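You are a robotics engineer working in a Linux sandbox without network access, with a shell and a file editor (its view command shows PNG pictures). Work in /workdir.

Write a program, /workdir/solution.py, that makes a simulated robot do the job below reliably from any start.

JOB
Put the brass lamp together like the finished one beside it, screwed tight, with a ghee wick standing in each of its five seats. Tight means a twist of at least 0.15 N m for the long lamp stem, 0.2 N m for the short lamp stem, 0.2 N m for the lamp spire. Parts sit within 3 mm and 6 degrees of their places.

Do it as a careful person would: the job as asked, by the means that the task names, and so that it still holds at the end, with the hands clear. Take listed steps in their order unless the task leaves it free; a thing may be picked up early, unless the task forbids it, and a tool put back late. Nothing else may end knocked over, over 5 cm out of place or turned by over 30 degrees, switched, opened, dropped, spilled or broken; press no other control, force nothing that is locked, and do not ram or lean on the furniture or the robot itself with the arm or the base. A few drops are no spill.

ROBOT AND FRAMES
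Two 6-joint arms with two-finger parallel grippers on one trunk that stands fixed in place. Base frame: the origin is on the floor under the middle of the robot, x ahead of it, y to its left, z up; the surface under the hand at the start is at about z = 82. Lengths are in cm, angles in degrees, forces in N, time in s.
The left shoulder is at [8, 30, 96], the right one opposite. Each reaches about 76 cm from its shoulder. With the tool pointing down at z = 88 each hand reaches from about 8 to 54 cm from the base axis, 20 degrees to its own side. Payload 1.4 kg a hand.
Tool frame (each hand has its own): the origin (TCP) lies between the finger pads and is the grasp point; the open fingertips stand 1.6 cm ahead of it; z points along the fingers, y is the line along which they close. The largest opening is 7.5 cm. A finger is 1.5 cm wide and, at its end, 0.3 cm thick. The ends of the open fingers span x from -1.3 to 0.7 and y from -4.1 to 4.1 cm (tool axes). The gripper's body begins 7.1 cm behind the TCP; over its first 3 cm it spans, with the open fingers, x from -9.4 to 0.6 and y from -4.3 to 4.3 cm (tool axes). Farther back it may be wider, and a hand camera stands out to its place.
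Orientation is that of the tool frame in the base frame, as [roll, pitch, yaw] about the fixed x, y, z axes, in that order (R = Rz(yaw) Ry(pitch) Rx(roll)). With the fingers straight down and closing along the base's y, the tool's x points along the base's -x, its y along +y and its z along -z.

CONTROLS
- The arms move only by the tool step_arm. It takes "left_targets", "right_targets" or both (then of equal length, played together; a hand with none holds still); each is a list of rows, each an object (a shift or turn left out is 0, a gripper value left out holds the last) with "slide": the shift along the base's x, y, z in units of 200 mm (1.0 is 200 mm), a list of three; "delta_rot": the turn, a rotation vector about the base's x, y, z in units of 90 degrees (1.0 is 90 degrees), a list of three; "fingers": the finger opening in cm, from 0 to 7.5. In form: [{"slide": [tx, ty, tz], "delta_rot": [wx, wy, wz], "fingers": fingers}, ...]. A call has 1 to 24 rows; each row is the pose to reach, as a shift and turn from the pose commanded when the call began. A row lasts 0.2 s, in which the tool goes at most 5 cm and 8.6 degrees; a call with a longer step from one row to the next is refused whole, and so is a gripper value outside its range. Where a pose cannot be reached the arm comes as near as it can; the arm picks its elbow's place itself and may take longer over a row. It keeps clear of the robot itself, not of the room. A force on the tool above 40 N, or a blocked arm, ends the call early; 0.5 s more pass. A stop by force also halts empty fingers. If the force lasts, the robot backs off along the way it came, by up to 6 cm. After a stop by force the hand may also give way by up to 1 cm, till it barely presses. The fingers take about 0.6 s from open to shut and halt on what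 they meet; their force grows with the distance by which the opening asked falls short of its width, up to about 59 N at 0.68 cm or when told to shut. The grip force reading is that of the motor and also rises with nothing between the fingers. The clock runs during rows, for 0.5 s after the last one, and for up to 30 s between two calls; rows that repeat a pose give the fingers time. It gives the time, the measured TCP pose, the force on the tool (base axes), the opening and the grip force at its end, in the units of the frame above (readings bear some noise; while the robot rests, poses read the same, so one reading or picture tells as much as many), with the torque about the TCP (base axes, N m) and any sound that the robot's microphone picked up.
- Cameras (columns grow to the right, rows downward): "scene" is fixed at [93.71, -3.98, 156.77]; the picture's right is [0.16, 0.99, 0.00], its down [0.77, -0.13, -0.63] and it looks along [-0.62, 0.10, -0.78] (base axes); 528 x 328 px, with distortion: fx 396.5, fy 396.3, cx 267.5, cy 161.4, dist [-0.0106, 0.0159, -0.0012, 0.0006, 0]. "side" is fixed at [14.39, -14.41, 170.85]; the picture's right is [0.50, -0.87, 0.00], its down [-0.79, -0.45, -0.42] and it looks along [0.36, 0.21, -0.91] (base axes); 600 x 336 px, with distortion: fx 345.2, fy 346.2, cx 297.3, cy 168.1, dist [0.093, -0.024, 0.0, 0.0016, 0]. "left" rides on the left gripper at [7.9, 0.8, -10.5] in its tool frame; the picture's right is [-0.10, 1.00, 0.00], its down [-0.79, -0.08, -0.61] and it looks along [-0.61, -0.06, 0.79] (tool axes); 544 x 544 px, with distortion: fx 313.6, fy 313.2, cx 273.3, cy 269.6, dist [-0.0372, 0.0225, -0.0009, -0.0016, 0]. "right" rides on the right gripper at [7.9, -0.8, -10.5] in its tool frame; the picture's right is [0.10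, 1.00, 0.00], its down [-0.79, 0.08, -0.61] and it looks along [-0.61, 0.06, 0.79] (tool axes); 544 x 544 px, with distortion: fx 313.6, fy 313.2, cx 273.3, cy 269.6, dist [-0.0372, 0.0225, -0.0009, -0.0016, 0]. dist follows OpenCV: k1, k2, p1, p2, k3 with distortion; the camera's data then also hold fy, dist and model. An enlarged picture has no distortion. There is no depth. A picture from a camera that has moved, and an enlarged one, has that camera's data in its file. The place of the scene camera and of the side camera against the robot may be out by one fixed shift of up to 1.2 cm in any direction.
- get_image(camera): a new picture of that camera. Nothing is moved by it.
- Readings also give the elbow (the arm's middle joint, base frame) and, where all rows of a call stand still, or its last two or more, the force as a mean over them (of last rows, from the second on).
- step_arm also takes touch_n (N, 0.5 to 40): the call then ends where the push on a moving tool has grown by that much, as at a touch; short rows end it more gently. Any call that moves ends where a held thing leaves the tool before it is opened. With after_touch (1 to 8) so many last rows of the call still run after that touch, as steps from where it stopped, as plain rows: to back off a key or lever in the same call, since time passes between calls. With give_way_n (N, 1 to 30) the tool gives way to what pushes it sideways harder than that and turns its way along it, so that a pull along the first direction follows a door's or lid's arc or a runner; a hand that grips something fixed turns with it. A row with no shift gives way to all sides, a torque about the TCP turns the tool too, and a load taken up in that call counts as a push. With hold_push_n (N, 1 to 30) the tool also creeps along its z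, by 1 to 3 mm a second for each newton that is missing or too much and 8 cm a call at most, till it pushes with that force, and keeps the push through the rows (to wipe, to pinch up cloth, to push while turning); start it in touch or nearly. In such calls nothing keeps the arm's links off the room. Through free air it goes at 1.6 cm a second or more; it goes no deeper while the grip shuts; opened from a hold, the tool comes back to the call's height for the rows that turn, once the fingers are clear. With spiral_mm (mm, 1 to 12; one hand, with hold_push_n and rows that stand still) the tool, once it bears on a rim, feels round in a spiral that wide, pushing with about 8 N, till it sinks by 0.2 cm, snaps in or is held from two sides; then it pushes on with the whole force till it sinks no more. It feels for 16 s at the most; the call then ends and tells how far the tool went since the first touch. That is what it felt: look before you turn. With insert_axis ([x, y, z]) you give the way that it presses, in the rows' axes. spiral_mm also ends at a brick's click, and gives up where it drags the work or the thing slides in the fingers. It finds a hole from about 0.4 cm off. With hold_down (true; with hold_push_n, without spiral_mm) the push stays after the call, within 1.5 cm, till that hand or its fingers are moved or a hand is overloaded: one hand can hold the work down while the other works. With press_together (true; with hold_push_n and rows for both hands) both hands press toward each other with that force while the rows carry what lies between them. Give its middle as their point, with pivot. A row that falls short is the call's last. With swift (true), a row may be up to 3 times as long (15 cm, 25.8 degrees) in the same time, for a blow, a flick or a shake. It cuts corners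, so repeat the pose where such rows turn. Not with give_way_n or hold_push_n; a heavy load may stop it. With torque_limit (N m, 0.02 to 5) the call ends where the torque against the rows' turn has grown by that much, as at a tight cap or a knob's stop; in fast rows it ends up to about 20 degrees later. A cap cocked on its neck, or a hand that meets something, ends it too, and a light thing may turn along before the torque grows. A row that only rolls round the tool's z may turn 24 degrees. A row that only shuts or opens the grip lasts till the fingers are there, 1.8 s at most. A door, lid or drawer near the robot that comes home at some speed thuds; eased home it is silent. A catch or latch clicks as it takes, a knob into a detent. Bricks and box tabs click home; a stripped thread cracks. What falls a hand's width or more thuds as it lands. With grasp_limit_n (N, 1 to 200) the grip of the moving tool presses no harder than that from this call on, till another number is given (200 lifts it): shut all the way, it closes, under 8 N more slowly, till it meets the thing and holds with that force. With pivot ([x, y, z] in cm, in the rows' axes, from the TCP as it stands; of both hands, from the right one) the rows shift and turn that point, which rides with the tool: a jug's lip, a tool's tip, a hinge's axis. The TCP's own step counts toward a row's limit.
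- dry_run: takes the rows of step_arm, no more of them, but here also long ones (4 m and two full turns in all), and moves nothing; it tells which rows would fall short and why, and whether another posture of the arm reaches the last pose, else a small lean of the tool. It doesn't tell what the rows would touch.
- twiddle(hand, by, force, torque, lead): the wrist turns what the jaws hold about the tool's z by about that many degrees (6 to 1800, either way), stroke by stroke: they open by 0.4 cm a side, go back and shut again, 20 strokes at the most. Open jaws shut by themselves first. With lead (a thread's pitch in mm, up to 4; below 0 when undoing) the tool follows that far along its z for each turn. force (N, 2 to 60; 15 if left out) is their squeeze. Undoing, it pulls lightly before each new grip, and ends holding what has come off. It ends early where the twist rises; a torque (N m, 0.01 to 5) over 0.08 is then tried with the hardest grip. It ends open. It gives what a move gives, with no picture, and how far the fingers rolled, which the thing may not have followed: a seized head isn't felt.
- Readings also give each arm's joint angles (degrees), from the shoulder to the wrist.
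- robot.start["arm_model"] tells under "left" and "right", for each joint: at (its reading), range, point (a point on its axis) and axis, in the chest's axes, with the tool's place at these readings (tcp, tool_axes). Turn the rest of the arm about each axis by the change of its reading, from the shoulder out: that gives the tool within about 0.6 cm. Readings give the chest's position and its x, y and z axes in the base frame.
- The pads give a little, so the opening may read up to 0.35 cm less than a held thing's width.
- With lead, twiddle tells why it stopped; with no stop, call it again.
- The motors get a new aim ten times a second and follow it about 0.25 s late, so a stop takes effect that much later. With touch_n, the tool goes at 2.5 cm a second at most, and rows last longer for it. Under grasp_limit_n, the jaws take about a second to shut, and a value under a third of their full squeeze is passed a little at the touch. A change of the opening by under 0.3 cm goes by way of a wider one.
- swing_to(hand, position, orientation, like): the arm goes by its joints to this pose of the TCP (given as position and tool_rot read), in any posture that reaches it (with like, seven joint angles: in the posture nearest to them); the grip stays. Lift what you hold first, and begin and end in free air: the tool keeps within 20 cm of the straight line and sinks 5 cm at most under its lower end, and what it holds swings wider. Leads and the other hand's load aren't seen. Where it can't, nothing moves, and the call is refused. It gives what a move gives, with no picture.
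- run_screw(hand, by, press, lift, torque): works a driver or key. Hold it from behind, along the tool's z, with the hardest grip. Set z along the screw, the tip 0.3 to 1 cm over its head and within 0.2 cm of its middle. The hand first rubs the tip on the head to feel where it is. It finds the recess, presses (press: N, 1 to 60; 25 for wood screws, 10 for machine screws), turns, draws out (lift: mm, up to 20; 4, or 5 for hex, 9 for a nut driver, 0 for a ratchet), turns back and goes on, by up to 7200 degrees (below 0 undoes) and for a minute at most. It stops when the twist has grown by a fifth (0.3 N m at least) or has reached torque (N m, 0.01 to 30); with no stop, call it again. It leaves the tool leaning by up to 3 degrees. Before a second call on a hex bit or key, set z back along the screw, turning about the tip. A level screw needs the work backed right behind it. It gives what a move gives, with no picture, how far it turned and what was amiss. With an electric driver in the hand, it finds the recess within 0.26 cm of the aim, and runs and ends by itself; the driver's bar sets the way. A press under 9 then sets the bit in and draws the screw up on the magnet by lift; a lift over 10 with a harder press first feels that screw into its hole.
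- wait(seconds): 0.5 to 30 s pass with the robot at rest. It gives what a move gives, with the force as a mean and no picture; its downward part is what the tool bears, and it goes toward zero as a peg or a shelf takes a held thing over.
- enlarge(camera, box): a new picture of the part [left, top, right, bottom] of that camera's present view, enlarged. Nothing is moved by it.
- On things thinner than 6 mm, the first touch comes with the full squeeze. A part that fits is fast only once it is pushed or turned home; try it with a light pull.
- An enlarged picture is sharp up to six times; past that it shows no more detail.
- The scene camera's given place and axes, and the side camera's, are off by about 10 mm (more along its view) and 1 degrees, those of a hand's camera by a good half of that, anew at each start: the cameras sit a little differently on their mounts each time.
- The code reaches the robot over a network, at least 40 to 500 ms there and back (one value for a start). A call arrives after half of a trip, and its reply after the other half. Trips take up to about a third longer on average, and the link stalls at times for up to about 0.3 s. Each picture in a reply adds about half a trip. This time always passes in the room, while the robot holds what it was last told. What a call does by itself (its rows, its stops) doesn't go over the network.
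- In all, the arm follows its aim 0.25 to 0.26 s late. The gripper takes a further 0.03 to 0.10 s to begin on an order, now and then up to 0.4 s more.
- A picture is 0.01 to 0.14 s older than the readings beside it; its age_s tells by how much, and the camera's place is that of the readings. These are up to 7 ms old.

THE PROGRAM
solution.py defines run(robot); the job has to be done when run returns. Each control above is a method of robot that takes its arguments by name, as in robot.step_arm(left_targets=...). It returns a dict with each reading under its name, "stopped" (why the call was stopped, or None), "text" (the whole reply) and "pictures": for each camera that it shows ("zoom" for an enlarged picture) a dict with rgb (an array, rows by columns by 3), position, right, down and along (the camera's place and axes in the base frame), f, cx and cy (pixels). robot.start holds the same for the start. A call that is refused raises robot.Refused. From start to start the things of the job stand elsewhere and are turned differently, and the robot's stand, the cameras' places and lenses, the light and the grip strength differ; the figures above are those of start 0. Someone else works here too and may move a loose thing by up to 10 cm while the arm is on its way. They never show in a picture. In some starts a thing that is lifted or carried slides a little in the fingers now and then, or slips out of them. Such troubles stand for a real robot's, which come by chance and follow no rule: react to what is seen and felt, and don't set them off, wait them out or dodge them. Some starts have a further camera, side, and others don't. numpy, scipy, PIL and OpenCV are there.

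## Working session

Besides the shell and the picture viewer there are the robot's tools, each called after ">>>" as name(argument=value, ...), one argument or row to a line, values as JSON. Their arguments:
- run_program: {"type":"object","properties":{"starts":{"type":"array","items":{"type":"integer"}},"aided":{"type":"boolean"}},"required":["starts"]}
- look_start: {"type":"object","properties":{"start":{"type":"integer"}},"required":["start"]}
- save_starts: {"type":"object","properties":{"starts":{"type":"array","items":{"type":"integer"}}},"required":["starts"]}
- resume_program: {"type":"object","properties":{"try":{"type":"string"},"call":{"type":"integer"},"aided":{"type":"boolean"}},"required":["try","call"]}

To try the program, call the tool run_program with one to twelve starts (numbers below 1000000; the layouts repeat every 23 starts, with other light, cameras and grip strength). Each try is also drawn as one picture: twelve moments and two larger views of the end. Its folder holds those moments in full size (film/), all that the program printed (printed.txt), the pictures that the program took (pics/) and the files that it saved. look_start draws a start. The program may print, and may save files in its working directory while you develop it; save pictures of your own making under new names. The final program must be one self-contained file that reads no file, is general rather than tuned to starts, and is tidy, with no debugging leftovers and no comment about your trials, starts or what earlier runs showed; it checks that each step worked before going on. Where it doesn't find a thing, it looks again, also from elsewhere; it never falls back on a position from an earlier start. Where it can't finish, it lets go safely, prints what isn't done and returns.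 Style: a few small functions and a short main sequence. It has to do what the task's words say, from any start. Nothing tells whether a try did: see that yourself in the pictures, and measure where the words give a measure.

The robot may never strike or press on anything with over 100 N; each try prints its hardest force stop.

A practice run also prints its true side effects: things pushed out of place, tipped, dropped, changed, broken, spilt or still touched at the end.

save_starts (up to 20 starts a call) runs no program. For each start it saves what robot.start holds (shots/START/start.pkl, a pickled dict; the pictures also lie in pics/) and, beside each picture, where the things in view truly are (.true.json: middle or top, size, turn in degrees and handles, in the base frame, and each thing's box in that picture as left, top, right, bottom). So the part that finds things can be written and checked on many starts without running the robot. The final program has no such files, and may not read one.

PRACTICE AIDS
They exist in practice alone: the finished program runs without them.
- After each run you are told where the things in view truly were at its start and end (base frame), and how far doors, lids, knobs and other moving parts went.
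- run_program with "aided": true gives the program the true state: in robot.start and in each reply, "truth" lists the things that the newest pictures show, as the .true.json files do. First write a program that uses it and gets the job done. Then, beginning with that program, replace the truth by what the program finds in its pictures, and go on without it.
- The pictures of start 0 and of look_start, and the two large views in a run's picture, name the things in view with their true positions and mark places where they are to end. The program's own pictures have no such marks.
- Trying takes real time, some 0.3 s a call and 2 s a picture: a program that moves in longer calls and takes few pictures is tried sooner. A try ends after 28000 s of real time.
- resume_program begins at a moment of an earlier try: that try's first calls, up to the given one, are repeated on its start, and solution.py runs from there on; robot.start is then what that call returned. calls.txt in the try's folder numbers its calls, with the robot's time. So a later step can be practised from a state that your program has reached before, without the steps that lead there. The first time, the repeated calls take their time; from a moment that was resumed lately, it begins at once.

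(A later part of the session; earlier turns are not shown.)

```bash
cd /workdir/dev; cat src/a_*.py src/b_*.py src/c_*.py
```

```text
import collections
import copy
import functools
import itertools

import cv2
import numpy as np
from scipy.optimize import least_squares
from scipy.spatial import ConvexHull, cKDTree
from scipy.spatial.transform import Rotation

UP = np.array([0.0, 0.0, 1.0])


class Trouble(Exception):
    """A step did not work."""


# ---------------------------------------------------------------- geometry (cm, degrees)

def norm(v):
    return np.sqrt(dot(v, v))


def unit(v):
    return v / np.maximum(norm(v), 1e-9)[..., None]


def dot(a, b):
    return np.einsum("...i,...i->...", a, b)


def turn(vector):
    return Rotation.from_rotvec(vector, degrees=True).as_matrix()


def turn_vector(matrix):
    return Rotation.from_matrix(matrix).as_rotvec(degrees=True)


def turn_between(a, b):
    """The shortest turn, as a vector, that takes direction a to direction b."""
    axis = np.cross(a, b)
    return unit(axis) * np.degrees(np.arctan2(norm(axis), a @ b))


def bearing(v):
    return np.degrees(np.arctan2(v[1], v[0]))


def pose(place=(0, 0, 0), axes=np.eye(3)):
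    T = np.eye(4)
    T[:3, :3], T[:3, 3] = axes, place
    return T


def inverse(T):
    return pose(-T[:3, 3] @ T[:3, :3], T[:3, :3].T)


def outer(T, points):
    return np.asarray(points, float) @ T[:3, :3].T + T[:3, 3]


def inner(T, points):
    return (points - T[:3, 3]) @ T[:3, :3]


def moved(T, shift=(0, 0, 0), by=(0, 0, 0), about=None):
    """Pose T turned about a point (its own origin by default), then shifted."""
    about = T[:3, 3] if about is None else about
    R = turn(by)
    return pose(about + R @ (T[:3, 3] - about) + shift, R @ T[:3, :3])


def difference(goal, T):
    return goal[:3, 3] - T[:3, 3], turn_vector(goal[:3, :3] @ T[:3, :3].T)


def ring(r, z, angles):
    return np.stack(np.broadcast_arrays(r * np.cos(angles), r * np.sin(angles), z), -1)


def joined(rows):
    return tuple(np.concatenate(column) for column in zip(*rows))


class Lathe:
    """A turned solid, given by its (radius, height) profile with the material on the left."""

    def __init__(self, *profile):
        self.profile = np.array(profile, float)
        self.start, self.span = self.profile[:-1], np.diff(self.profile, axis=0)
        self.normal = unit(self.span[:, ::-1] * [1, -1])
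        counts = np.ceil(norm(self.span) / 0.16).astype(int)
        self.band = np.repeat(np.arange(len(counts)), counts)
        share = np.concatenate([(np.arange(n) + 0.5) / n for n in counts])
        self.flank = self.start[self.band] + share[:, None] * self.span[self.band]
        counts = np.minimum(self.start[:, 0] * 36, 120).astype(int)
        self.corner = np.repeat(np.arange(len(counts)), counts)
        self.angle = np.concatenate([np.linspace(0, 2 * np.pi, n, endpoint=False) for n in counts])
        self.skin = np.vstack([ring(r, z, np.linspace(0, 2 * np.pi, 2 + int(7 * r))) for r, z in
                               [*self.start, *self.flank[::7]]])

    def flank_edges(self, eye):
        (r, z), (nr, nz) = self.flank.T, self.normal[self.band].T
        cosine = (nr * r + nz * (z - eye[2])) / (nr * norm(eye[:2]) + 1e-9)
        seen = np.tile(np.flatnonzero(abs(cosine) < 0.97), 2)
        sign = np.repeat([1, -1], len(seen) // 2)
        angle = np.arctan2(eye[1], eye[0]) + sign * np.arccos(cosine[seen])
        return ring(r[seen], z[seen], angle), ring(nr[seen], nz[seen], angle), np.ones(len(seen), bool)

    def corner_edges(self, eye):
        points = ring(*self.start[self.corner].T, self.angle)
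        before, after = self.normal[self.corner - 1], self.normal[self.corner]
        facing = [dot(ring(*n.T, self.angle), eye - points) > 0 for n in (before, after)]
        convex = before[:, 0] * after[:, 1] > before[:, 1] * after[:, 0]
        rim = (facing[0] != facing[1]) & convex
        seen = rim | (facing[0] & facing[1] & (dot(before, after) < 0.72))
        across = unit(np.cross(ring(1, 0, self.angle + np.pi / 2), eye - points))
        across *= np.where(dot(across, ring(*(before + after).T, self.angle)) < 0, -1, 1)[:, None]
        return points[seen], across[seen], rim[seen]

    def edges(self, eye):
        """Edge points as seen from eye, their outward directions, and which lie on a silhouette."""
        return joined([self.flank_edges(eye), self.corner_edges(eye)])

    def hides(self, points, eye):
        p, d = points, unit(eye - points)
        nr, nz = self.normal.T
        level = dot(self.normal, self.start) - nz * p[:, 2:]
        a = nr ** 2 * (1 - d[:, 2:] ** 2) - (nz * d[:, 2:]) ** 2 + 1e-12
        b = nr ** 2 * dot(p[:, :2], d[:, :2])[:, None] + level * nz * d[:, 2:]
        c = nr ** 2 * dot(p[:, :2], p[:, :2])[:, None] - level ** 2
        root = np.sqrt(np.maximum(b * b - a * c, 0))
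        t = np.stack([-b - root, -b + root]) / a
        hit = p[:, None] + t[..., None] * d[:, None]
        off = np.stack([np.hypot(hit[..., 0], hit[..., 1]), hit[..., 2]], -1) - self.start
        share = dot(off, self.span) / dot(self.span, self.span)
        real = (abs(dot(off, self.normal)) < 1e-3) & (abs(share - 0.5) <= 0.5)
        return (real & (t > 0.12) & (t < norm(eye - points)[:, None])).any((0, 2))


class Block:
    """A convex solid, given by its corners; its edges are not looked for."""

    def __init__(self, corners):
        self.skin = np.array(corners, float)
        self.planes = np.unique(ConvexHull(self.skin).equations.round(5), axis=0)

    def edges(self, eye):
        return np.zeros((0, 3)), np.zeros((0, 3)), np.zeros(0, bool)

    def distance(self, points):
        return (self.planes[:, :3] @ points.T + self.planes[:, 3:]).max(0)

    def hides(self, points, eye):
        height = points @ self.planes[:, :3].T + self.planes[:, 3]
        slope = (eye - points) @ self.planes[:, :3].T + 1e-12
        enter = np.where(slope < 0, -height / slope, 0).max(1)
        leave = np.where(slope > 0, -height / slope, 1).min(1)
        return np.maximum(enter, 0) < np.minimum(leave, 1)


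class Wire:
    """A thin edge through the given points; outward is away from inside, which is yellower if golden."""

    def __init__(self, points, inside, golden=True):
        points = np.array(points, float)
        length = np.r_[0, np.cumsum(norm(np.diff(points, axis=0)))]
        self.skin = np.stack([np.interp(np.arange(0, length[-1], 0.15), length, x) for x in points.T], 1)
        self.along, self.inside, self.golden = np.gradient(self.skin, axis=0), np.array(inside, float), golden

    def edges(self, eye):
        across = unit(np.cross(self.along, eye - self.skin))
        across *= np.sign(dot(across, self.skin - self.inside).sum())
        return self.skin, across, np.full(len(across), self.golden)

    def hides(self, points, eye):
        return np.zeros(len(points), bool)


def box(xs, ys, zs):
    return Block(list(itertools.product(xs, ys, zs)))


class Thing:
    """A rigid thing at pose T, made of (solid, offset) pieces."""

    def __init__(self, kind, T, pieces=None):
        self.kind, self.T, self.pieces = kind, T, pieces or PIECES[kind]

    @property
    def place(self):
        return self.T[:3, 3]

    @property
    def axis(self):
        return self.T[:3, 2]

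    @property
    def tilt(self):
        return np.degrees(np.arctan2(norm(self.axis[:2]), self.axis[2]))

    @property
    def lies(self):
        return self.tilt > 50

    @property
    def grip(self):
        return (LYING_GRIP if self.lies else GRIP)[self.kind]

    @property
    def is_raised(self):
        return self.skin()[:, 2].min() > COUNTER + 2

    @property
    def is_round(self):
        return all(isinstance(solid, Lathe) for solid, _ in self.pieces)

    def placed(self, T):
        return Thing(self.kind, T, self.pieces)

    def at(self, height):
        return self.place + height * self.axis

    def skin(self):
        return outer(self.T, np.vstack([solid.skin + offset for solid, offset in self.pieces]))

    def edges(self, eye):
        rows = [(offset, *solid.edges(inner(self.T, eye) - offset)) for solid, offset in self.pieces]
        points, across, rim = joined([(p + offset, a, r) for offset, p, a, r in rows])
        return outer(self.T, points), across @ self.T[:3, :3].T, rim

    def hides(self, points, eye):
        points, eye = inner(self.T, points), inner(self.T, eye)
        rays, hidden = unit(points - eye), np.zeros(len(points), bool)
        for solid, offset in self.pieces:
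            middle, radius = bounds(solid)
            toward = middle + offset - eye
            near = ~hidden & (toward @ toward - (rays @ toward) ** 2 < radius ** 2)
            if near.any():
                hidden[near] = solid.hides(points[near] - offset, eye - offset)
        return hidden


@functools.cache
def bounds(solid):
    middle = (solid.skin.min(0) + solid.skin.max(0)) / 2
    return middle, norm(solid.skin - middle).max() + 0.1


# ---------------------------------------------------------------- the parts

COUNTER, BOARD_THICKNESS, BOARD_HALF = 82.0, 0.9, np.array([14.0, 12.5])
ORIGIN = np.zeros(3)
SEATS = ring(4.62, 0.62, np.radians(np.arange(0, 360, 72)))
SPOUT = np.arange(-13, 14.0)
SHAPES = {
    "foot": Lathe((0, 0), (5.58, 0), (5.58, .31), (5.2, .4), (5.1, .83), (3.41, 1.28), (3.27, 1.61),
                  (2.04, 2.1), (1.55, 2.8), (1.68, 2.95), (1.58, 3.14), (.38, 3.14), (.38, 4.15),
                  (.24, 4.4), (0, 4.4)),
    "long stem": Lathe((0, 0), (1.47, 0), (1.47, .3), (1.15, .86), (1.27, 1.23), (1.69, 1.81), (1.81, 2.31),
                       (1.86, 2.84), (1.77, 3.2), (1.28, 4.09), (1.04, 4.78), (.93, 5.63), (1.31, 5.92),
                       (.97, 6.6), (1.4, 6.97), (.37, 6.97), (.37, 9.51), (.24, 9.7), (0, 9.7)),
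    "collar": Lathe((.5, 0), (1.53, 0), (2.55, .33), (2.65, .58), (2.59, 1.11), (1.34, 1.5), (.59, 1.5), (.5, 0)),
    "short stem": Lathe((0, 0), (1.37, 0), (1.37, .31), (1.04, .72), (1.27, 1.45), (1.26, 2.73), (.97, 3.54),
                        (1.17, 4.14), (1.44, 4.46), (1.8, 4.71), (.39, 4.71), (.39, 8.28), (.23, 8.6), (0, 8.6)),
    "dish": Lathe((.43, 0), (4.19, 0), (6.35, .65), (6.92, 1.65), (6.59, 1.65), (6.01, .65), (1.23, .65),
                  (1.23, 2.6), (.43, 2.6), (.43, 0)),
    "spire": Lathe((0, 0), (1.24, 0), (1.24, .32), (.88, .69), (1.36, 1.45), (1.52, 2.04), (1.52, 2.88),
                   (1.35, 3.27), (.83, 4.08), (.57, 4.58), (.73, 5.05), (.65, 5.3), (.39, 5.8), (.09, 7), (0, 7)),
    "wick": Lathe((0, 0), (1.07, 0), (1.07, 1.32), (.39, 1.97), (.3, 1.97), (.1, 3.3), (0, 3.3)),
    "seat": Lathe((1.46, 0), (1.36, .33), (1.27, 0), (1.46, 0)),
}
PIECES = {kind: [(shape, ORIGIN)] for kind, shape in SHAPES.items()}
PIECES["dish"] += [(SHAPES["seat"], seat) for seat in SEATS]
PIECES["dish"] += [(Wire(ring(6.92 + 1.38 * np.exp(-(SPOUT / 6.3) ** 2), 1.68, np.radians(SPOUT + a)), (0, 0, 1.68)),
                    ORIGIN) for a in range(0, 360, 72)]
CORNERS = BOARD_HALF * [(1, 1), (-1, 1), (-1, -1), (1, -1), (1, 1)]
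PIECES["board"] = [(Wire(np.c_[CORNERS, [z] * 5], BOARD_THICKNESS / 2 * UP), ORIGIN) for z in (0, BOARD_THICKNESS)]
PIECES["board"] += [(box(*CORNERS[::2].T, (0, BOARD_THICKNESS)), ORIGIN)]

# Height of each part's underside in the lamp, from the bottom up.
LEVEL = {"long stem": 3.2, "collar": 10.22, "short stem": 11.74, "dish": 16.56, "spire": 19.18}
WICK_PLACES = [tuple(seat + (LEVEL["dish"] + 0.04) * UP) for seat in SEATS]
STEPS = [(kind, (0, 0, LEVEL[kind])) for kind in LEVEL] + [("wick", place) for place in WICK_PLACES]
THREADED, THREAD_LENGTH = ("long stem", "short stem", "spire"), 0.6
# Where a part is gripped: above its underside and ahead of the TCP; its width there; its weight and the
# squeeze (N); and by how much the open fingers are wider. A standing wick is taken by its tip.
Grip = collections.namedtuple("Grip", "height depth width weight squeeze play", defaults=(200, 2.2))
GRIP = {"long stem": Grip(2.6, 0.1, 3.7, 4.0), "collar": Grip(1.1, 0.95, 5.3, 2.0),
        "short stem": Grip(4.65, 0.3, 3.6, 2.0), "dish": Grip(2.05, 0.7, 2.45, 6.5),
        "spire": Grip(2.4, 0.2, 3.05, 2.0), "wick": Grip(3.05, 0.85, 0.55, 0.0, 6, 1.4)}
LYING_GRIP = GRIP | {"short stem": Grip(2.0, 0.95, 2.8, 2.0), "wick": Grip(1.0, 0.95, 2.15, 0.0, 6, 1.4)}
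# The tilts at which a part can come to rest.
TILTS = {"long stem": (0, 97), "short stem": (0, 84), "spire": (0, 85, 109), "wick": (0, 30, 90, 117)}


def resting_place(kind, place):
    """Where a part comes to rest on the lamp before any screwing."""
    return place + THREAD_LENGTH * (kind in THREADED) * UP


def lamp_pieces(steps):
    return PIECES["foot"] + [(solid, offset + place) for kind, place in steps for solid, offset in PIECES[kind]]


PIECES["finished lamp"] = lamp_pieces(STEPS)


# ---------------------------------------------------------------- fitting shapes to pictures

SEEN = 0.3  # share of its outline that a thing must show


class Camera:
    def __init__(self, T):
        self.T = T


def given_pose(picture):
    axes = np.array([picture[key] for key in ("right", "down", "along")]).T
    return pose(picture["position"], Rotation.from_matrix(axes).as_matrix())


def sample(image, pixels):
    rows = np.array_split(pixels.astype(np.float32).reshape(len(pixels), -1, 2), 1 + len(pixels) // 30000)
    values = np.concatenate([cv2.remap(image, part, None, cv2.INTER_LINEAR) for part in rows])
    return values.reshape(pixels.shape[:-1] + image.shape[2:])


class View:
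    """A picture without distortion, its camera, and the robot's links that may hide things in it."""

    def __init__(self, picture, camera, links=()):
        self.camera, self.links, self.rgb = camera, list(links), picture["rgb"]
        self.f, self.centre = picture["f"], np.array([picture["cx"], picture["cy"]])
        self.size, self.fields = np.array(self.rgb.shape[1::-1]), {}
        if "dist" in picture:
            lens, ideal = (np.array([[self.f, 0, self.centre[0]], [0, fy, self.centre[1]], [0, 0, 1]])
                           for fy in (picture["fy"], self.f))
            grid = cv2.initUndistortRectifyMap(lens, np.array(picture["dist"], float), None, ideal,
                                               self.rgb.shape[1::-1], cv2.CV_32FC1)
            self.rgb = cv2.remap(self.rgb, *grid, cv2.INTER_CUBIC, borderMode=cv2.BORDER_REPLICATE)
        r, g, b = cv2.GaussianBlur(self.rgb.astype(np.float32), (0, 0), 0.9).transpose(2, 0, 1)
        yellow, red = (g - b) / (r + 25), (r - g) / (r + 25)
        self.gold = np.clip((yellow - np.maximum(0.8 * red, 0.08) + np.maximum(yellow - 0.3, 0) - 0.04) / 0.24, 0, 1)
        self.tone = np.dstack([0.2 * (r + g + b), 0.5 * (r + g) - b, r - g])
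        self.slopes = [cv2.Sobel(self.tone, -1, *order, scale=1 / 8) for order in ((1, 0), (0, 1))]

    @property
    def eye(self):
        return self.camera.T[:3, 3]

    def project(self, points):
        p = inner(self.camera.T, points)
        return self.centre + self.f * p[..., :2] / np.maximum(p[..., 2:], 0.1)

    def shows(self, points, things=()):
        pixels = self.project(points)
        seen = ((pixels > 3) & (pixels < self.size - 4)).all(1)
        for thing in [*self.links, *things]:
            if seen.any():
                seen[seen] = ~thing.hides(points[seen], self.eye)
        return seen

    def edges(self, thing, others=()):
        """The thing's edge points in sight; their outward directions in space and in pixels a cm."""
        points, across, rim = thing.edges(self.eye)
        seen = self.shows(points + 0.015 * across, {thing, *others})
        points, across = points[seen], across[seen]
        return points, across, (self.project(points + 0.01 * across) - self.project(points)) * 100, rim[seen]

    def outline(self, thing):
        """Some points of the thing's silhouette, in the picture or not, and their outward directions in it."""
        points, across, rim = thing.edges(self.eye)
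        some = np.flatnonzero(rim)[::1 + rim.sum() // 150]
        some = some[~thing.hides(points[some] + 0.015 * across[some], self.eye)]
        return points[some], self.project(points[some] + 0.01 * across[some]) - self.project(points[some])

    def is_golden(self, points):
        return sample(cv2.dilate(self.gold, np.ones((9, 9))), self.project(points)) > 0.5

    def field(self, blur):
        """Blurred maps of the edges' direction and of the way in which the picture turns golden."""
        if blur not in self.fields:
            gx, gy = self.slopes
            xx, yy, xy = dot(gx, gx), dot(gy, gy), dot(gx, gy)
            lines = cv2.GaussianBlur(np.dstack([xx - yy, 2 * xy]) / (xx + yy + 9)[..., None], (0, 0), blur)
            rise = np.dstack(np.gradient(cv2.GaussianBlur(self.gold, (0, 0), blur))[::-1]) * blur * 2.5
            self.fields[blur] = np.dstack([lines, rise / np.sqrt(dot(rise, rise) + 0.15)[..., None]])
        return self.fields[blur]

    def agreement(self, points, outward, rim, blur):
        """How well each of many placings of the same edge points suits the picture, point by point."""
        x, y = unit(outward).T
        return dot(sample(self.field(blur), self.project(points)), np.c_[x * x - y * y, 2 * x * y, -x * rim, -y * rim])

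    def offsets(self, points, outward, rim, reach):
        """Pixels from each edge point to the best edge within reach, and how clear that edge is."""
        steps, across = np.arange(-reach - 1, reach + 2), unit(outward)[:, None, None]
        along = across[..., ::-1] * [1, -1]
        grid = self.project(points)[:, None, None] + steps[:, None, None] * across + np.c_[[-1.5, 0, 1.5]] * along
        slope = np.stack([sample(s, grid).mean(2) for s in self.slopes], -1)
        crossing = dot(slope, across)
        strength = norm(crossing)
        value = np.maximum(strength - norm(dot(slope, along)) - 0.5 * rim[:, None] * crossing[..., 1], 0)
        peak = (strength[:, 1:-1] >= strength[:, :-2]) & (strength[:, 1:-1] > strength[:, 2:])
        score = peak * (value / (value + 6) * np.exp(-0.5 * (steps / reach) ** 2))[:, 1:-1]
        rows, best = np.arange(len(points)), score.argmax(1)
        a, b, c = (strength[rows, best + k] for k in range(3))
        return steps[best + 1] + np.clip(0.5 * (a - c) / np.minimum(a - 2 * b + c, -1e-6), -0.5, 0.5), score[rows, best]


def search(views, things, mover, spread, blurs=(8, 8, 6, 4, 3, 2), others=()):
    """Coarse fit: moves a thing or a camera, within spread (shift, turn), to where the outlines agree best."""
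    rng, spread = np.random.default_rng(0), np.array(spread, float)
    start, best, cover = mover.T, np.zeros(6), np.eye(6)
    yellower = not (mover in things and mover.kind == "wick" and mover.is_raised)
    for blur in blurs:
        trials = np.vstack([best, rng.multivariate_normal(best, cover, 1200)])
        poses = np.tile(start, (len(trials), 1, 1))
        poses[:, :3, :3] = turn((trials * spread)[:, 3:]) @ start[:3, :3]
        poses[:, :3, 3] += (trials * spread)[:, :3]
        change = poses @ inverse(mover.T) if mover in things else mover.T @ np.linalg.inv(poses)
        scores = [np.zeros((len(trials), 1))]
        for view in views:
            points, _, outward, rim = joined([view.edges(thing, others) for thing in things])
            some = rng.permutation(np.flatnonzero(rim | ~rim.any()))[:300]
            if len(some):
                placed = points[some] @ change[:, :3, :3].transpose(0, 2, 1) + change[:, None, :3, 3]
                scores.append(view.agreement(placed, outward[some], rim[some] & yellower, blur))
        top = trials[np.argsort(0.002 * dot(trials, trials) - np.hstack(scores).mean(1))[:30]]
        best, cover = top[:5].mean(0), 1.2 * np.cov(top.T) + 4e-4 * np.eye(6)
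        mover.T = moved(start, *np.split(best * spread, 2))


def refine(views, things, free, reaches=(6, 4, 3, 2, 2), others=()):
    """Fine fit of everything in free, a dict from thing or camera to its spread (shift, turn)."""
    spread = np.maximum(np.concatenate(list(free.values())), 1e-4)
    total = np.zeros(len(spread))
    for reach in reaches:
        normal, pull = np.diag(spread ** -2.0), -total / spread ** 2
        for view, thing in itertools.product(views, things):
            if thing not in free and view.camera not in free:
                continue
            points, across, outward, rim = view.edges(thing, [*things, *others])
            if len(points) < 8:
                continue
            off, clear = view.offsets(points, outward, rim, reach)
            weight = clear / (1 + (off / (0.35 * reach)) ** 2) * np.where(rim, 1, 0.5) / reach ** 2
            slope = np.hstack([((mover is thing) - (mover is view.camera)) * norm(outward)[:, None]
                               * np.c_[across, np.radians(np.cross(points - mover.T[:3, 3], across))] for mover in free])
            normal += slope.T @ (slope * weight[:, None])
            pull += slope.T @ (off * weight)
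        step = np.linalg.solve(normal, pull)
        total += step
        for mover, change in zip(free, step.reshape(-1, 2, 3)):
            mover.T = moved(mover.T, *change)


def hits(views, thing, others=()):
    """For each point of the thing's outline that is in sight, whether it lies on an edge."""
    found = [np.zeros(0, bool)]
    for view in views:
        points, _, outward, rim = view.edges(thing, others)
        if rim.any():
            off, clear = view.offsets(points[rim], outward[rim], rim[rim], 4)
            found.append((clear > 0.25) & (abs(off) < 0.9 + 0.035 * norm(outward[rim])))
    return np.concatenate(found)


def match(views, thing, others=()):
    found = hits(views, thing, others)
    return found.sum() / max(len(found), 25)


def evidence(views, thing, others=()):
    """How strongly the pictures speak for the thing; standing upright is taken to be likelier."""
    return (hits(views, thing, others) - (0.5 if thing.lies else 0.4)).sum()


def fit(views, things, mover, error, others):
    """Fits a thing or a camera from where it is expected and, unless that suits well, from ever wider searches."""
    start, results = mover.T, []
    for blurs, widening, enough in (((), 1, 0.72), ((8, 6, 4, 3, 2), 1, 0.72), ((4, 3, 2), 1, 0.45), ((14, 10, 8, 6, 4, 3, 2), 3, 0)):
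        mover.T = start
        search(views, things, mover, widening * error, blurs, others)
        refine(views, things, {mover: error}, (6, 4, 3, 2), others)
        found = np.concatenate([hits(views, thing, others) for thing in things])
        results.append(((found - 0.3).sum(), found.sum() / max(len(found), 1), mover.T))
        _, share, mover.T = max(results, key=lambda result: result[0])
        if share >= enough:
            break


def spread(shift, tilt, lift=None, spin=0):
    return np.array([shift, shift, shift if lift is None else lift, tilt, tilt, spin], float)
```

```bash
cd /workdir/dev; cat src/d_*.py src/e_*.py
```

```text
# ---------------------------------------------------------------- the arms

JOINT_LOW, JOINT_HIGH = np.array([-140, -88, 28, -88, -88, -118]), np.array([140, 118, 172, 88, 88, 118])
JOINT_PLACES = [(0, 0, 0), (2, 0, 0), (0, 0, 26.4), (-6, 0, 24.5), (0, 0, 7.4), (0, 0, 0)]
JOINT_AXES = np.array([(0, 0, 1), (0, 1, 0), (0, 1, 0), (0, 1, 0), (-1, 0, 0), (0, 0, 1)])
STIFFNESS = np.radians([80, 80, 80, 11, 11, 11])  # N m a degree
FRICTION_LAG = np.array([0.2, 0.08, 0.6, 0.4, 0.5, 0.35])  # degrees, without load
WRIST_TO_TOOL = np.array([4.4, 0, 16.63])
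SHUT, WIDE_OPEN = 0.22, 7.5
FINGER_OUTLINE = np.array([(-4.6, 0, -4.1), (-2.1, 0, -0.3), (-0.6, 0, 1.5), (0.52, 0, 1.53), (0.57, 0.27, 1.54),
                           (0.58, 0.75, -1.18), (0.57, 1.42, -2.78), (0.67, 2.22, -4.96), (0.66, 2.51, -6.44)])
# Cross-sections of a finger: z, least x, thickness.
FINGER_SECTIONS = [(1.6, -0.6, 0.3), (-1.2, -2.7, 0.8), (-5.0, -5.4, 2.25), (-7.1, -9.4, 2.6)]
FINGERS = {side: [(Block([(x, side * y, z) for z, back, thick in pair for x in (back, 0.65) for y in (0, thick)]), ORIGIN)
                  for pair in itertools.pairwise(FINGER_SECTIONS)] for side in (1, -1)}
PALM = [(box((-9.4, 1.3), (-4.8, 4.8), (-10.3, -7.1)), ORIGIN), (box((-7.4, -1.4), (-3, 3), (-20, -10)), ORIGIN)]
LINKS = {1: box((-4, 4), (-4.5, 4.5), (0, 30)), 2: box((-9.5, 0), (-4, 4), (0, 28)), 3: box((-10, 3.5), (-4.5, 4.5), (-3, 11))}


def link_poses(q):
    """The poses of the six links and of the tool, from the shoulder."""
    steps = [pose(place, axes) for place, axes in zip(JOINT_PLACES, turn(JOINT_AXES * q[:, None]))]
    return list(itertools.accumulate([*steps, pose(WRIST_TO_TOOL)], np.matmul))


def solve_joints(T):
    """Joint angles for a tool pose given from the shoulder; out of reach, the elbow comes out straight."""
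    wrist, z = outer(T, -WRIST_TO_TOOL), T[:3, 2]
    out = unit(wrist * [1, 1, 0])
    side = np.array([-out[1], out[0], 0])
    hand = np.arctan2(z[2], z @ out)
    r, h = wrist @ out - 2 - 7.4 * np.cos(hand), wrist[2] - 7.4 * np.sin(hand)
    upper = np.arctan2(h, r) + np.arccos(min(1, (r * r + h * h + 60.71) / (52.8 * np.hypot(r, h))))
    fore = np.arctan2(h - 26.4 * np.sin(upper), r - 26.4 * np.cos(upper)) - np.arctan2(6, 24.5)
    return np.degrees([np.arctan2(out[1], out[0]), np.pi / 2 - upper, upper - fore, fore - hand,
                       np.arcsin(z @ side), np.arctan2(T[:3, 0] @ side, T[:3, 1] @ side)])


def leeway(q):
    return min((q - JOINT_LOW).min(), (JOINT_HIGH - q).min())


def tool_axes(heading, lean):
    """Fingers that point down, leaning by lean toward heading, and close level."""
    return turn(heading * UP) @ turn([0, 180 - lean, 0])


class Arm:
    """One arm, with what the pictures have told of the difference between its readings and the truth."""

    def __init__(self, robot, name):
        self.robot, self.name, self.side = robot, name, 1 if name == "left" else -1
        self.shoulder, self.zeros, self.tip = pose((6, 30 * self.side, 96)), np.zeros(6), np.eye(4)
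        self.load, self.hold, self.has_moved = None, None, False
        self.note(robot.start)
        self.aim, self.miss, self.trim, self.lift = self.q, 0, 0, 0
        self.mount = Camera(inverse(self.T) @ given_pose(robot.start["pictures"][name]))
        lens = [(x, y, z) for x in (-1.4, 1.4) for y in (-1.4, 1.4) for z in (-2.6, 0.2)]
        stalk = [(x, 0.6 * self.side + y, z + dz) for x, z in ((-2, -13), (8, -12)) for y in (-.9, .9) for dz in (-1, 1)]
        self.housing = [(Block(outer(self.mount.T, lens)), ORIGIN), (Block(stalk), ORIGIN)]

    def note(self, reply):
        axes = Rotation.from_euler("xyz", reply[self.name + "_tool_rot"], degrees=True).as_matrix()
        self.q = solve_joints(pose(np.subtract(reply[self.name + "_position"], (6, 30 * self.side, 96)), axes))
        self.width = reply[self.name + "_width"]
        self.force, self.moment = (np.array(reply[self.name + key]) for key in ("_contact_force", "_moment"))
        if self.load:
            self.load.T = self.T @ self.hold

    @property
    def T(self):
        return self.pose_at(self.q)

    def pose_at(self, q):
        return self.shoulder @ link_poses(q + self.zeros)[-1] @ self.tip

    def joints_for(self, T):
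        return solve_joints(inverse(self.shoulder) @ T @ inverse(self.tip)) - self.zeros

    def heading_to(self, point):
        return bearing(point - self.shoulder[:3, 3])

    def links(self, q=None, width=None):
        """The two fingers, the palm, the camera and the arm's links."""
        poses = [self.shoulder @ T for T in link_poses((self.q if q is None else q) + self.zeros)]
        tool, half = poses[-1] @ self.tip, (self.width if width is None else width) / 2
        return ([Thing("finger", tool @ pose((0, side * half, 0)), FINGERS[side]) for side in FINGERS]
                + [Thing("palm", tool, PALM), Thing("camera", tool, self.housing)]
                + [Thing("link", poses[i], [(LINKS[i], ORIGIN)]) for i in LINKS])

    def calibrate(self, joints, views):
        """Fits the joints' zeros and the shoulder's pose to the hand's views taken at these joint angles."""
        sights = [(q, view.camera.T @ inverse(self.mount.T)) for q, view in zip(joints, views)]
        prior = np.array([0.7, 0.7, 0.7, 4, 4, 4, 2.5, 2.5, 1, 0.6, 0.6, 1.2])

        def misfit(x):
            self.zeros, self.shoulder = x[:6], pose(x[6:9] + (6, 30 * self.side, 96), turn(x[9:]))
            errors = [np.concatenate(difference(T, self.pose_at(q))) / spread(0.1, 0.2, spin=0.2) for q, T in sights]
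            return np.concatenate([x / prior, *errors])

        return abs(misfit(least_squares(misfit, np.zeros(12), loss="soft_l1", f_scale=2).x)).max()

    def sag(self, q):
        """By how much the soft joints must be led for the hand to push upward with self.lift newtons."""
        *links, tool = link_poses(q)
        levers = [np.cross(T[:3, :3] @ axis, (tool - T)[:3, 3])[2] for T, axis in zip(links, JOINT_AXES)]
        return self.lift * np.array(levers) / 100 / STIFFNESS

    def lag(self, q):
        """By how much each joint trails its aim through friction, which grows with its load."""
        return FRICTION_LAG + 0.11 * abs(self.sag(q)) + 0.016 * norm(link_poses(q)[-1][:2, 3]) * np.eye(6)[1]

    def send(self, aims, width=None, **options):
        """Sets the fingers, then plays joint aims, one a row."""
        aims, self.has_moved = aims if width is None else [self.aim, *aims], True
        for first in range(0, len(aims), 24):
            rows, begin = [], link_poses(self.aim)[-1]
            for self.aim in aims[first:first + 24]:
                shift, by = difference(link_poses(self.aim)[-1], begin)
                rows.append({"slide": (shift / 20).round(6).tolist(), "delta_rot": (by / 90).round(6).tolist()})
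            if width is not None:
                rows[0]["fingers"] = float(np.clip(width, 0, WIDE_OPEN))
            reply = self.robot.step_arm(**{self.name + "_targets": rows}, **options)
            self.note(reply)
            if reply["stopped"]:
                self.aim, self.miss, self.trim = self.q, 0, 0
                raise Trouble(f"the {self.name} arm was stopped: {reply['stopped']}")

    def follow(self, path, pace=1.0, rest=0, lead=1.0, **options):
        """Goes through joint angles, aiming ahead of friction and load."""
        aims, reached, sense = [self.aim], self.q, np.zeros(6)
        for q in np.clip(path, JOINT_LOW, JOINT_HIGH):
            turns = abs(q - reached) > 0.1
            sense, reached = np.where(turns, np.sign(q - reached), sense), np.where(turns, q, reached)
            aim = reached + self.sag(q) + self.trim + lead * sense * self.lag(q)
            steps = itertools.pairwise(link_poses(between)[-1] for between in np.linspace(aims[-1], aim, 5))
            rate = max(max(norm(shift) / 4, norm(by) / 8) for shift, by in itertools.starmap(difference, steps))
            aims += list(np.linspace(aims[-1], aim, 2 + int(4 * rate / pace))[1:])
        self.send(aims[1:] + aims[-1:] * rest, **options)
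        self.miss = reached - self.q

    def glide(self, T, **options):
        """Goes straight to a pose."""
        start, (shift, by) = self.T, difference(T, self.T)
        shares = np.linspace(0, 1, 2 + int(max(norm(shift) / 2, norm(by) / 7.4)))[1:]
        self.follow([self.joints_for(moved(start, s * shift, s * by)) for s in shares], **options)

    def settle(self, T, within=0.15, point=ORIGIN):
        """Corrects the free hand's pose till this point of the tool is within so much of where T has it."""
        for attempt in range(12):
            if norm((outer(T, point) - outer(self.T, point)) / within) < 1 + attempt / 10 and norm(difference(T, self.T)[1]) < 1.3:
                break
            self.trim = self.trim + self.miss / (2 + attempt / 2)
            self.glide(T, pace=0.5, lead=0.62)

    def relax(self):
        """Aims at where the arm is, so that it neither pushes nor lifts."""
        self.lift = self.trim = 0
        self.follow([self.q])

    def dip(self, depth):
        """Lowers the hand from the shoulder alone, so that no other joint can swerve it."""
        self.follow([self.q + np.degrees(depth / norm(link_poses(self.q)[-1][:2, 3])) * np.eye(6)[1]], pace=0.12)


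# ---------------------------------------------------------------- the scene: looking and moving in it

class Scene:
    def __init__(self, robot):
        self.robot, self.things, self.board = robot, [], Thing("board", pose())
        self.left, self.right = self.arms = Arm(robot, "left"), Arm(robot, "right")
        self.lenses = robot.start["pictures"]
        self.camera = Camera(given_pose(self.lenses["scene"]))
        self.done, self.zone, self.home = [], None, None

    @property
    def to_do(self):
        return [step for step in STEPS if step not in self.done]

    @property
    def lost(self):
        """The kinds of which things are missing."""
        needed = collections.Counter(["finished lamp", "lamp"] + [kind for kind, _ in self.to_do])
        return list(needed - collections.Counter(thing.kind for thing in self.things))

    @property
    def lamp(self):
        return self.any("lamp")[0]

    def any(self, kind):
        if not self.all(kind):
            raise Trouble(f"the {kind} was not found")
        return self.all(kind)

    def book(self, step, is_done):
        self.done = [other for other in self.done if other != step] + [step] * bool(is_done)
        self.lamp.pieces = lamp_pieces(self.done)

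    def sits(self, thing, place):
        return norm(inner(self.lamp.T, thing.place) - place) < 0.29 and thing.tilt < 6

    def other(self, arm):
        return self.right if arm is self.left else self.left

    def all(self, kind):
        return [thing for thing in self.things if thing.kind == kind]

    def without(self, *things):
        return [thing for thing in self.things if thing not in things]

    def board_distance(self, points):
        """How far outside the board's edge the points lie; negative over the board."""
        return (abs(inner(self.board.T, points)[..., :2]) - BOARD_HALF).max(-1)

    def ground(self, points, margin=0.0):
        return COUNTER + BOARD_THICKNESS * (self.board_distance(points) < margin)

    def links(self, camera=None):
        return [link for arm in self.arms for link in arm.links() if (arm.name, link.kind) != (camera, "camera")]

    def hand_view(self, arm):
        picture, arm.tip = self.robot.get_image(camera=arm.name)["pictures"][arm.name], np.eye(4)
        return View(picture, Camera(arm.T @ arm.mount.T), self.links(arm.name))

    def enlarged(self, name, frame):
        return self.robot.enlarge(camera=name, box=[round(edge) for edge in frame])["pictures"]["zoom"]

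    def mosaic(self):
        """The scene camera's whole view, pieced together from nine enlargements."""
        lens = self.lenses["scene"]
        size = np.array(lens["rgb"].shape[1::-1])
        whole = {key: 3 * lens[key] + (key != "f") for key in ("f", "cx", "cy")}
        whole["rgb"] = cv2.resize(lens["rgb"], None, fx=3, fy=3)
        for corner in itertools.product((0, 0.325, 0.65), repeat=2):
            tile = self.enlarged("scene", np.r_[size * corner, size * corner + size * 0.35])
            scale = whole["f"] / tile["f"]
            shift = [whole[key] - scale * tile[key] for key in ("cx", "cy")]
            cv2.warpAffine(tile["rgb"], np.c_[scale * np.eye(2), shift], (3 * size).tolist(), whole["rgb"],
                           borderMode=cv2.BORDER_TRANSPARENT)
        return View(whole, self.camera, self.links())

    def close_ups(self, point, radius, arm):
        """Enlarged views of a point from the scene camera and from this arm's, where they have it in sight."""
        views = []
        for name, T in (("scene", self.camera.T), (arm.name, arm.T @ arm.mount.T)):
            lens, (x, y, depth) = self.lenses[name], inner(T, point)
            size = np.array(lens["rgb"].shape[1::-1])
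            pixel = np.array([lens["cx"], lens["cy"]]) + lens["f"] * np.array([x, y]) / max(depth, 1)
            half = size * np.clip(lens["f"] * radius / depth / size[1], 1 / 12, 0.5)
            if (abs(pixel - size / 2) < size / 2).all():
                middle = np.clip(pixel, half, size - half)
                views.append(View(self.enlarged(name, np.r_[middle - half, middle + half]), Camera(T), self.links(name)))
        return views


class Room:
    """What an arm must keep clear of: the counter, all things but those worked on, and the other arm (parked for work)."""

    def __init__(self, scene, arm, *work, bed=ORIGIN):
        self.scene, self.arm, other = scene, arm, scene.other(arm)
        links = other.links(other.joints_for(watch_pose(other)) if work else None)
        points = np.vstack([thing.skin() for thing in scene.without(arm.load, *work) + links])
        self.points = points[(norm(points - bed) > 4) | (points[:, 2] > bed[2] + 0.45)]
        self.tree = cKDTree(self.points)

    def gaps(self, q, width=None):
        """How far the arm and its load are from everything, but for the fingers from the counter; and that."""
        links = self.arm.links(q, width)
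        gap = 6.0
        for link in links:
            near = inner(link.T, self.points[norm(self.points - link.place) < (17 if link.kind == "finger" else 33)])
            gap = min(gap, *(solid.distance(near).min(initial=gap) for solid, _ in link.pieces))
        if self.arm.load:
            load = Thing(self.arm.load.kind, self.arm.pose_at(q) @ self.arm.hold)
            gap = min(gap, self.tree.query(load.skin(), distance_upper_bound=6)[0].min() - 0.3)
        heights = [(skin[:, 2] - self.scene.ground(skin, 0.2)).min() for skin in map(Thing.skin, links[:4])]
        return min(gap, *heights[2:]), min(heights[:2])


def travel(scene, arm, T, width=None):
    """Takes the hand to a pose by the shortest way round the things that is clear."""
    room, ends, arm.trim = Room(scene, arm), (arm.T, T), 0

    def stations(end):
        back = unit((arm.shoulder - end)[:3, 3] * [1, 1, 0])
        shifts = list(itertools.product((0, 5, 11, 17), (0, 8, 16, 24), (0, -9, 9))) @ np.array([UP, back, np.cross(UP, back)])
        own, *more = (arm.joints_for(moved(end, shift)) for shift in shifts)
        return [tuple(own)] + [tuple(q) for q in more if leeway(q) > 2 and gap(tuple(q)) > 1.8]

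    @functools.cache
    def gap(q):
        return min(room.gaps(np.array(q), width))

    @functools.cache
    def is_clear(a, b):
        need = min(1.8, gap(first[0]) - 0.3 if a == first[0] else 9, gap(last[0]) - 0.3 if b == last[0] else 9)
        return all(gap(tuple(q)) >= need for q in np.linspace(a, b, 3 + int(abs(np.subtract(a, b)).max() / 3))[::-1])

    first, last = map(stations, ends)
    ways = [list(dict.fromkeys([first[0], a, b, last[0]])) for a in first for b in last]
    for way in sorted(ways, key=lambda way: norm(np.diff(way, axis=0)).sum()):
        if leeway(np.array(last[0])) > 0 and all(itertools.starmap(is_clear, itertools.pairwise(way))):
            arm.follow(np.array(way[1:] or way), width=width)
            return
    raise Trouble(f"the {arm.name} arm has no clear way")


def reach_pose(arm, direction, distance, height, heading, lean):
    place = arm.shoulder[:3, 3] * [1, 1, 0] + ring(distance, height, np.radians(direction))
    return pose(place, tool_axes(direction + heading, lean))


def watch_pose(arm):
    return reach_pose(arm, -10 * arm.side, 21, 104, -48 * arm.side, 55)


def park(scene, arm):
    """Draws the hand back to where its camera watches the work."""
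    if norm(difference(watch_pose(arm), arm.T)[0]) > 2:
        travel(scene, arm, watch_pose(arm), WIDE_OPEN)
        arm.relax()


def leave_start(scene, arm):
    """Lifts the hand over the parts, first stepping out from under the finished lamp's dish if need be."""
    room, start = Room(scene, arm), arm.T
    palm = outer(start, (-4, 0, -8))
    away = sum((unit((palm - lamp.place) * [1, 1, 0]) for lamp in scene.all("finished lamp")), ORIGIN)
    for step in range(7):
        if min(room.gaps(arm.joints_for(moved(start, step * away + rise * UP)))[0] for rise in range(0, 10, 2)) > 1.2:
            break
    arm.follow([arm.joints_for(moved(start, step * away + rise * UP)) for rise in (0.3, 4, 8)], pace=0.5)


def look(scene, arm, free, close_to=None):
    """Corrects the poses of the hand and of the free things by a hand's picture, and by close-ups of a point."""
    views = [scene.hand_view(arm)] + ([] if close_to is None else scene.close_ups(close_to, 8, scene.other(arm)))
    marks, eye = scene.without(arm.load) + [scene.board], views[0].camera
    for view in views:
        error = spread(0.15, 0.4, spin=0.4) if view.camera is eye else spread(0.4, 0)
        fit([view], marks, view.camera, error, scene.things)
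    if arm.load:
        arm.load.T = eye.T @ inverse(arm.mount.T) @ arm.hold
    for thing, error in free.items():
        fit(views[:1] if thing is arm.load else views, [thing], thing, error, scene.things)
    cameras = {view.camera: spread(0.15, 0.4, spin=0.4) if view.camera is eye else spread(0.2, 0.1, spin=0.1) for view in views}
    refine(views, scene.things + [scene.board], cameras | free)
    arm.tip = inverse(arm.T) @ eye.T @ inverse(arm.mount.T)
    if arm.load:
        arm.hold = inverse(arm.T) @ arm.load.T
        if abs(outer(arm.hold, arm.load.grip.height * UP)[1]) > 0.6:
            raise Trouble(f"the {arm.load.kind} is not between the fingers")
    for thing in free:
        if match(views, thing, scene.things) < SEEN:
            raise Trouble(f"the {thing.kind} is not where it was expected")
    return views
```

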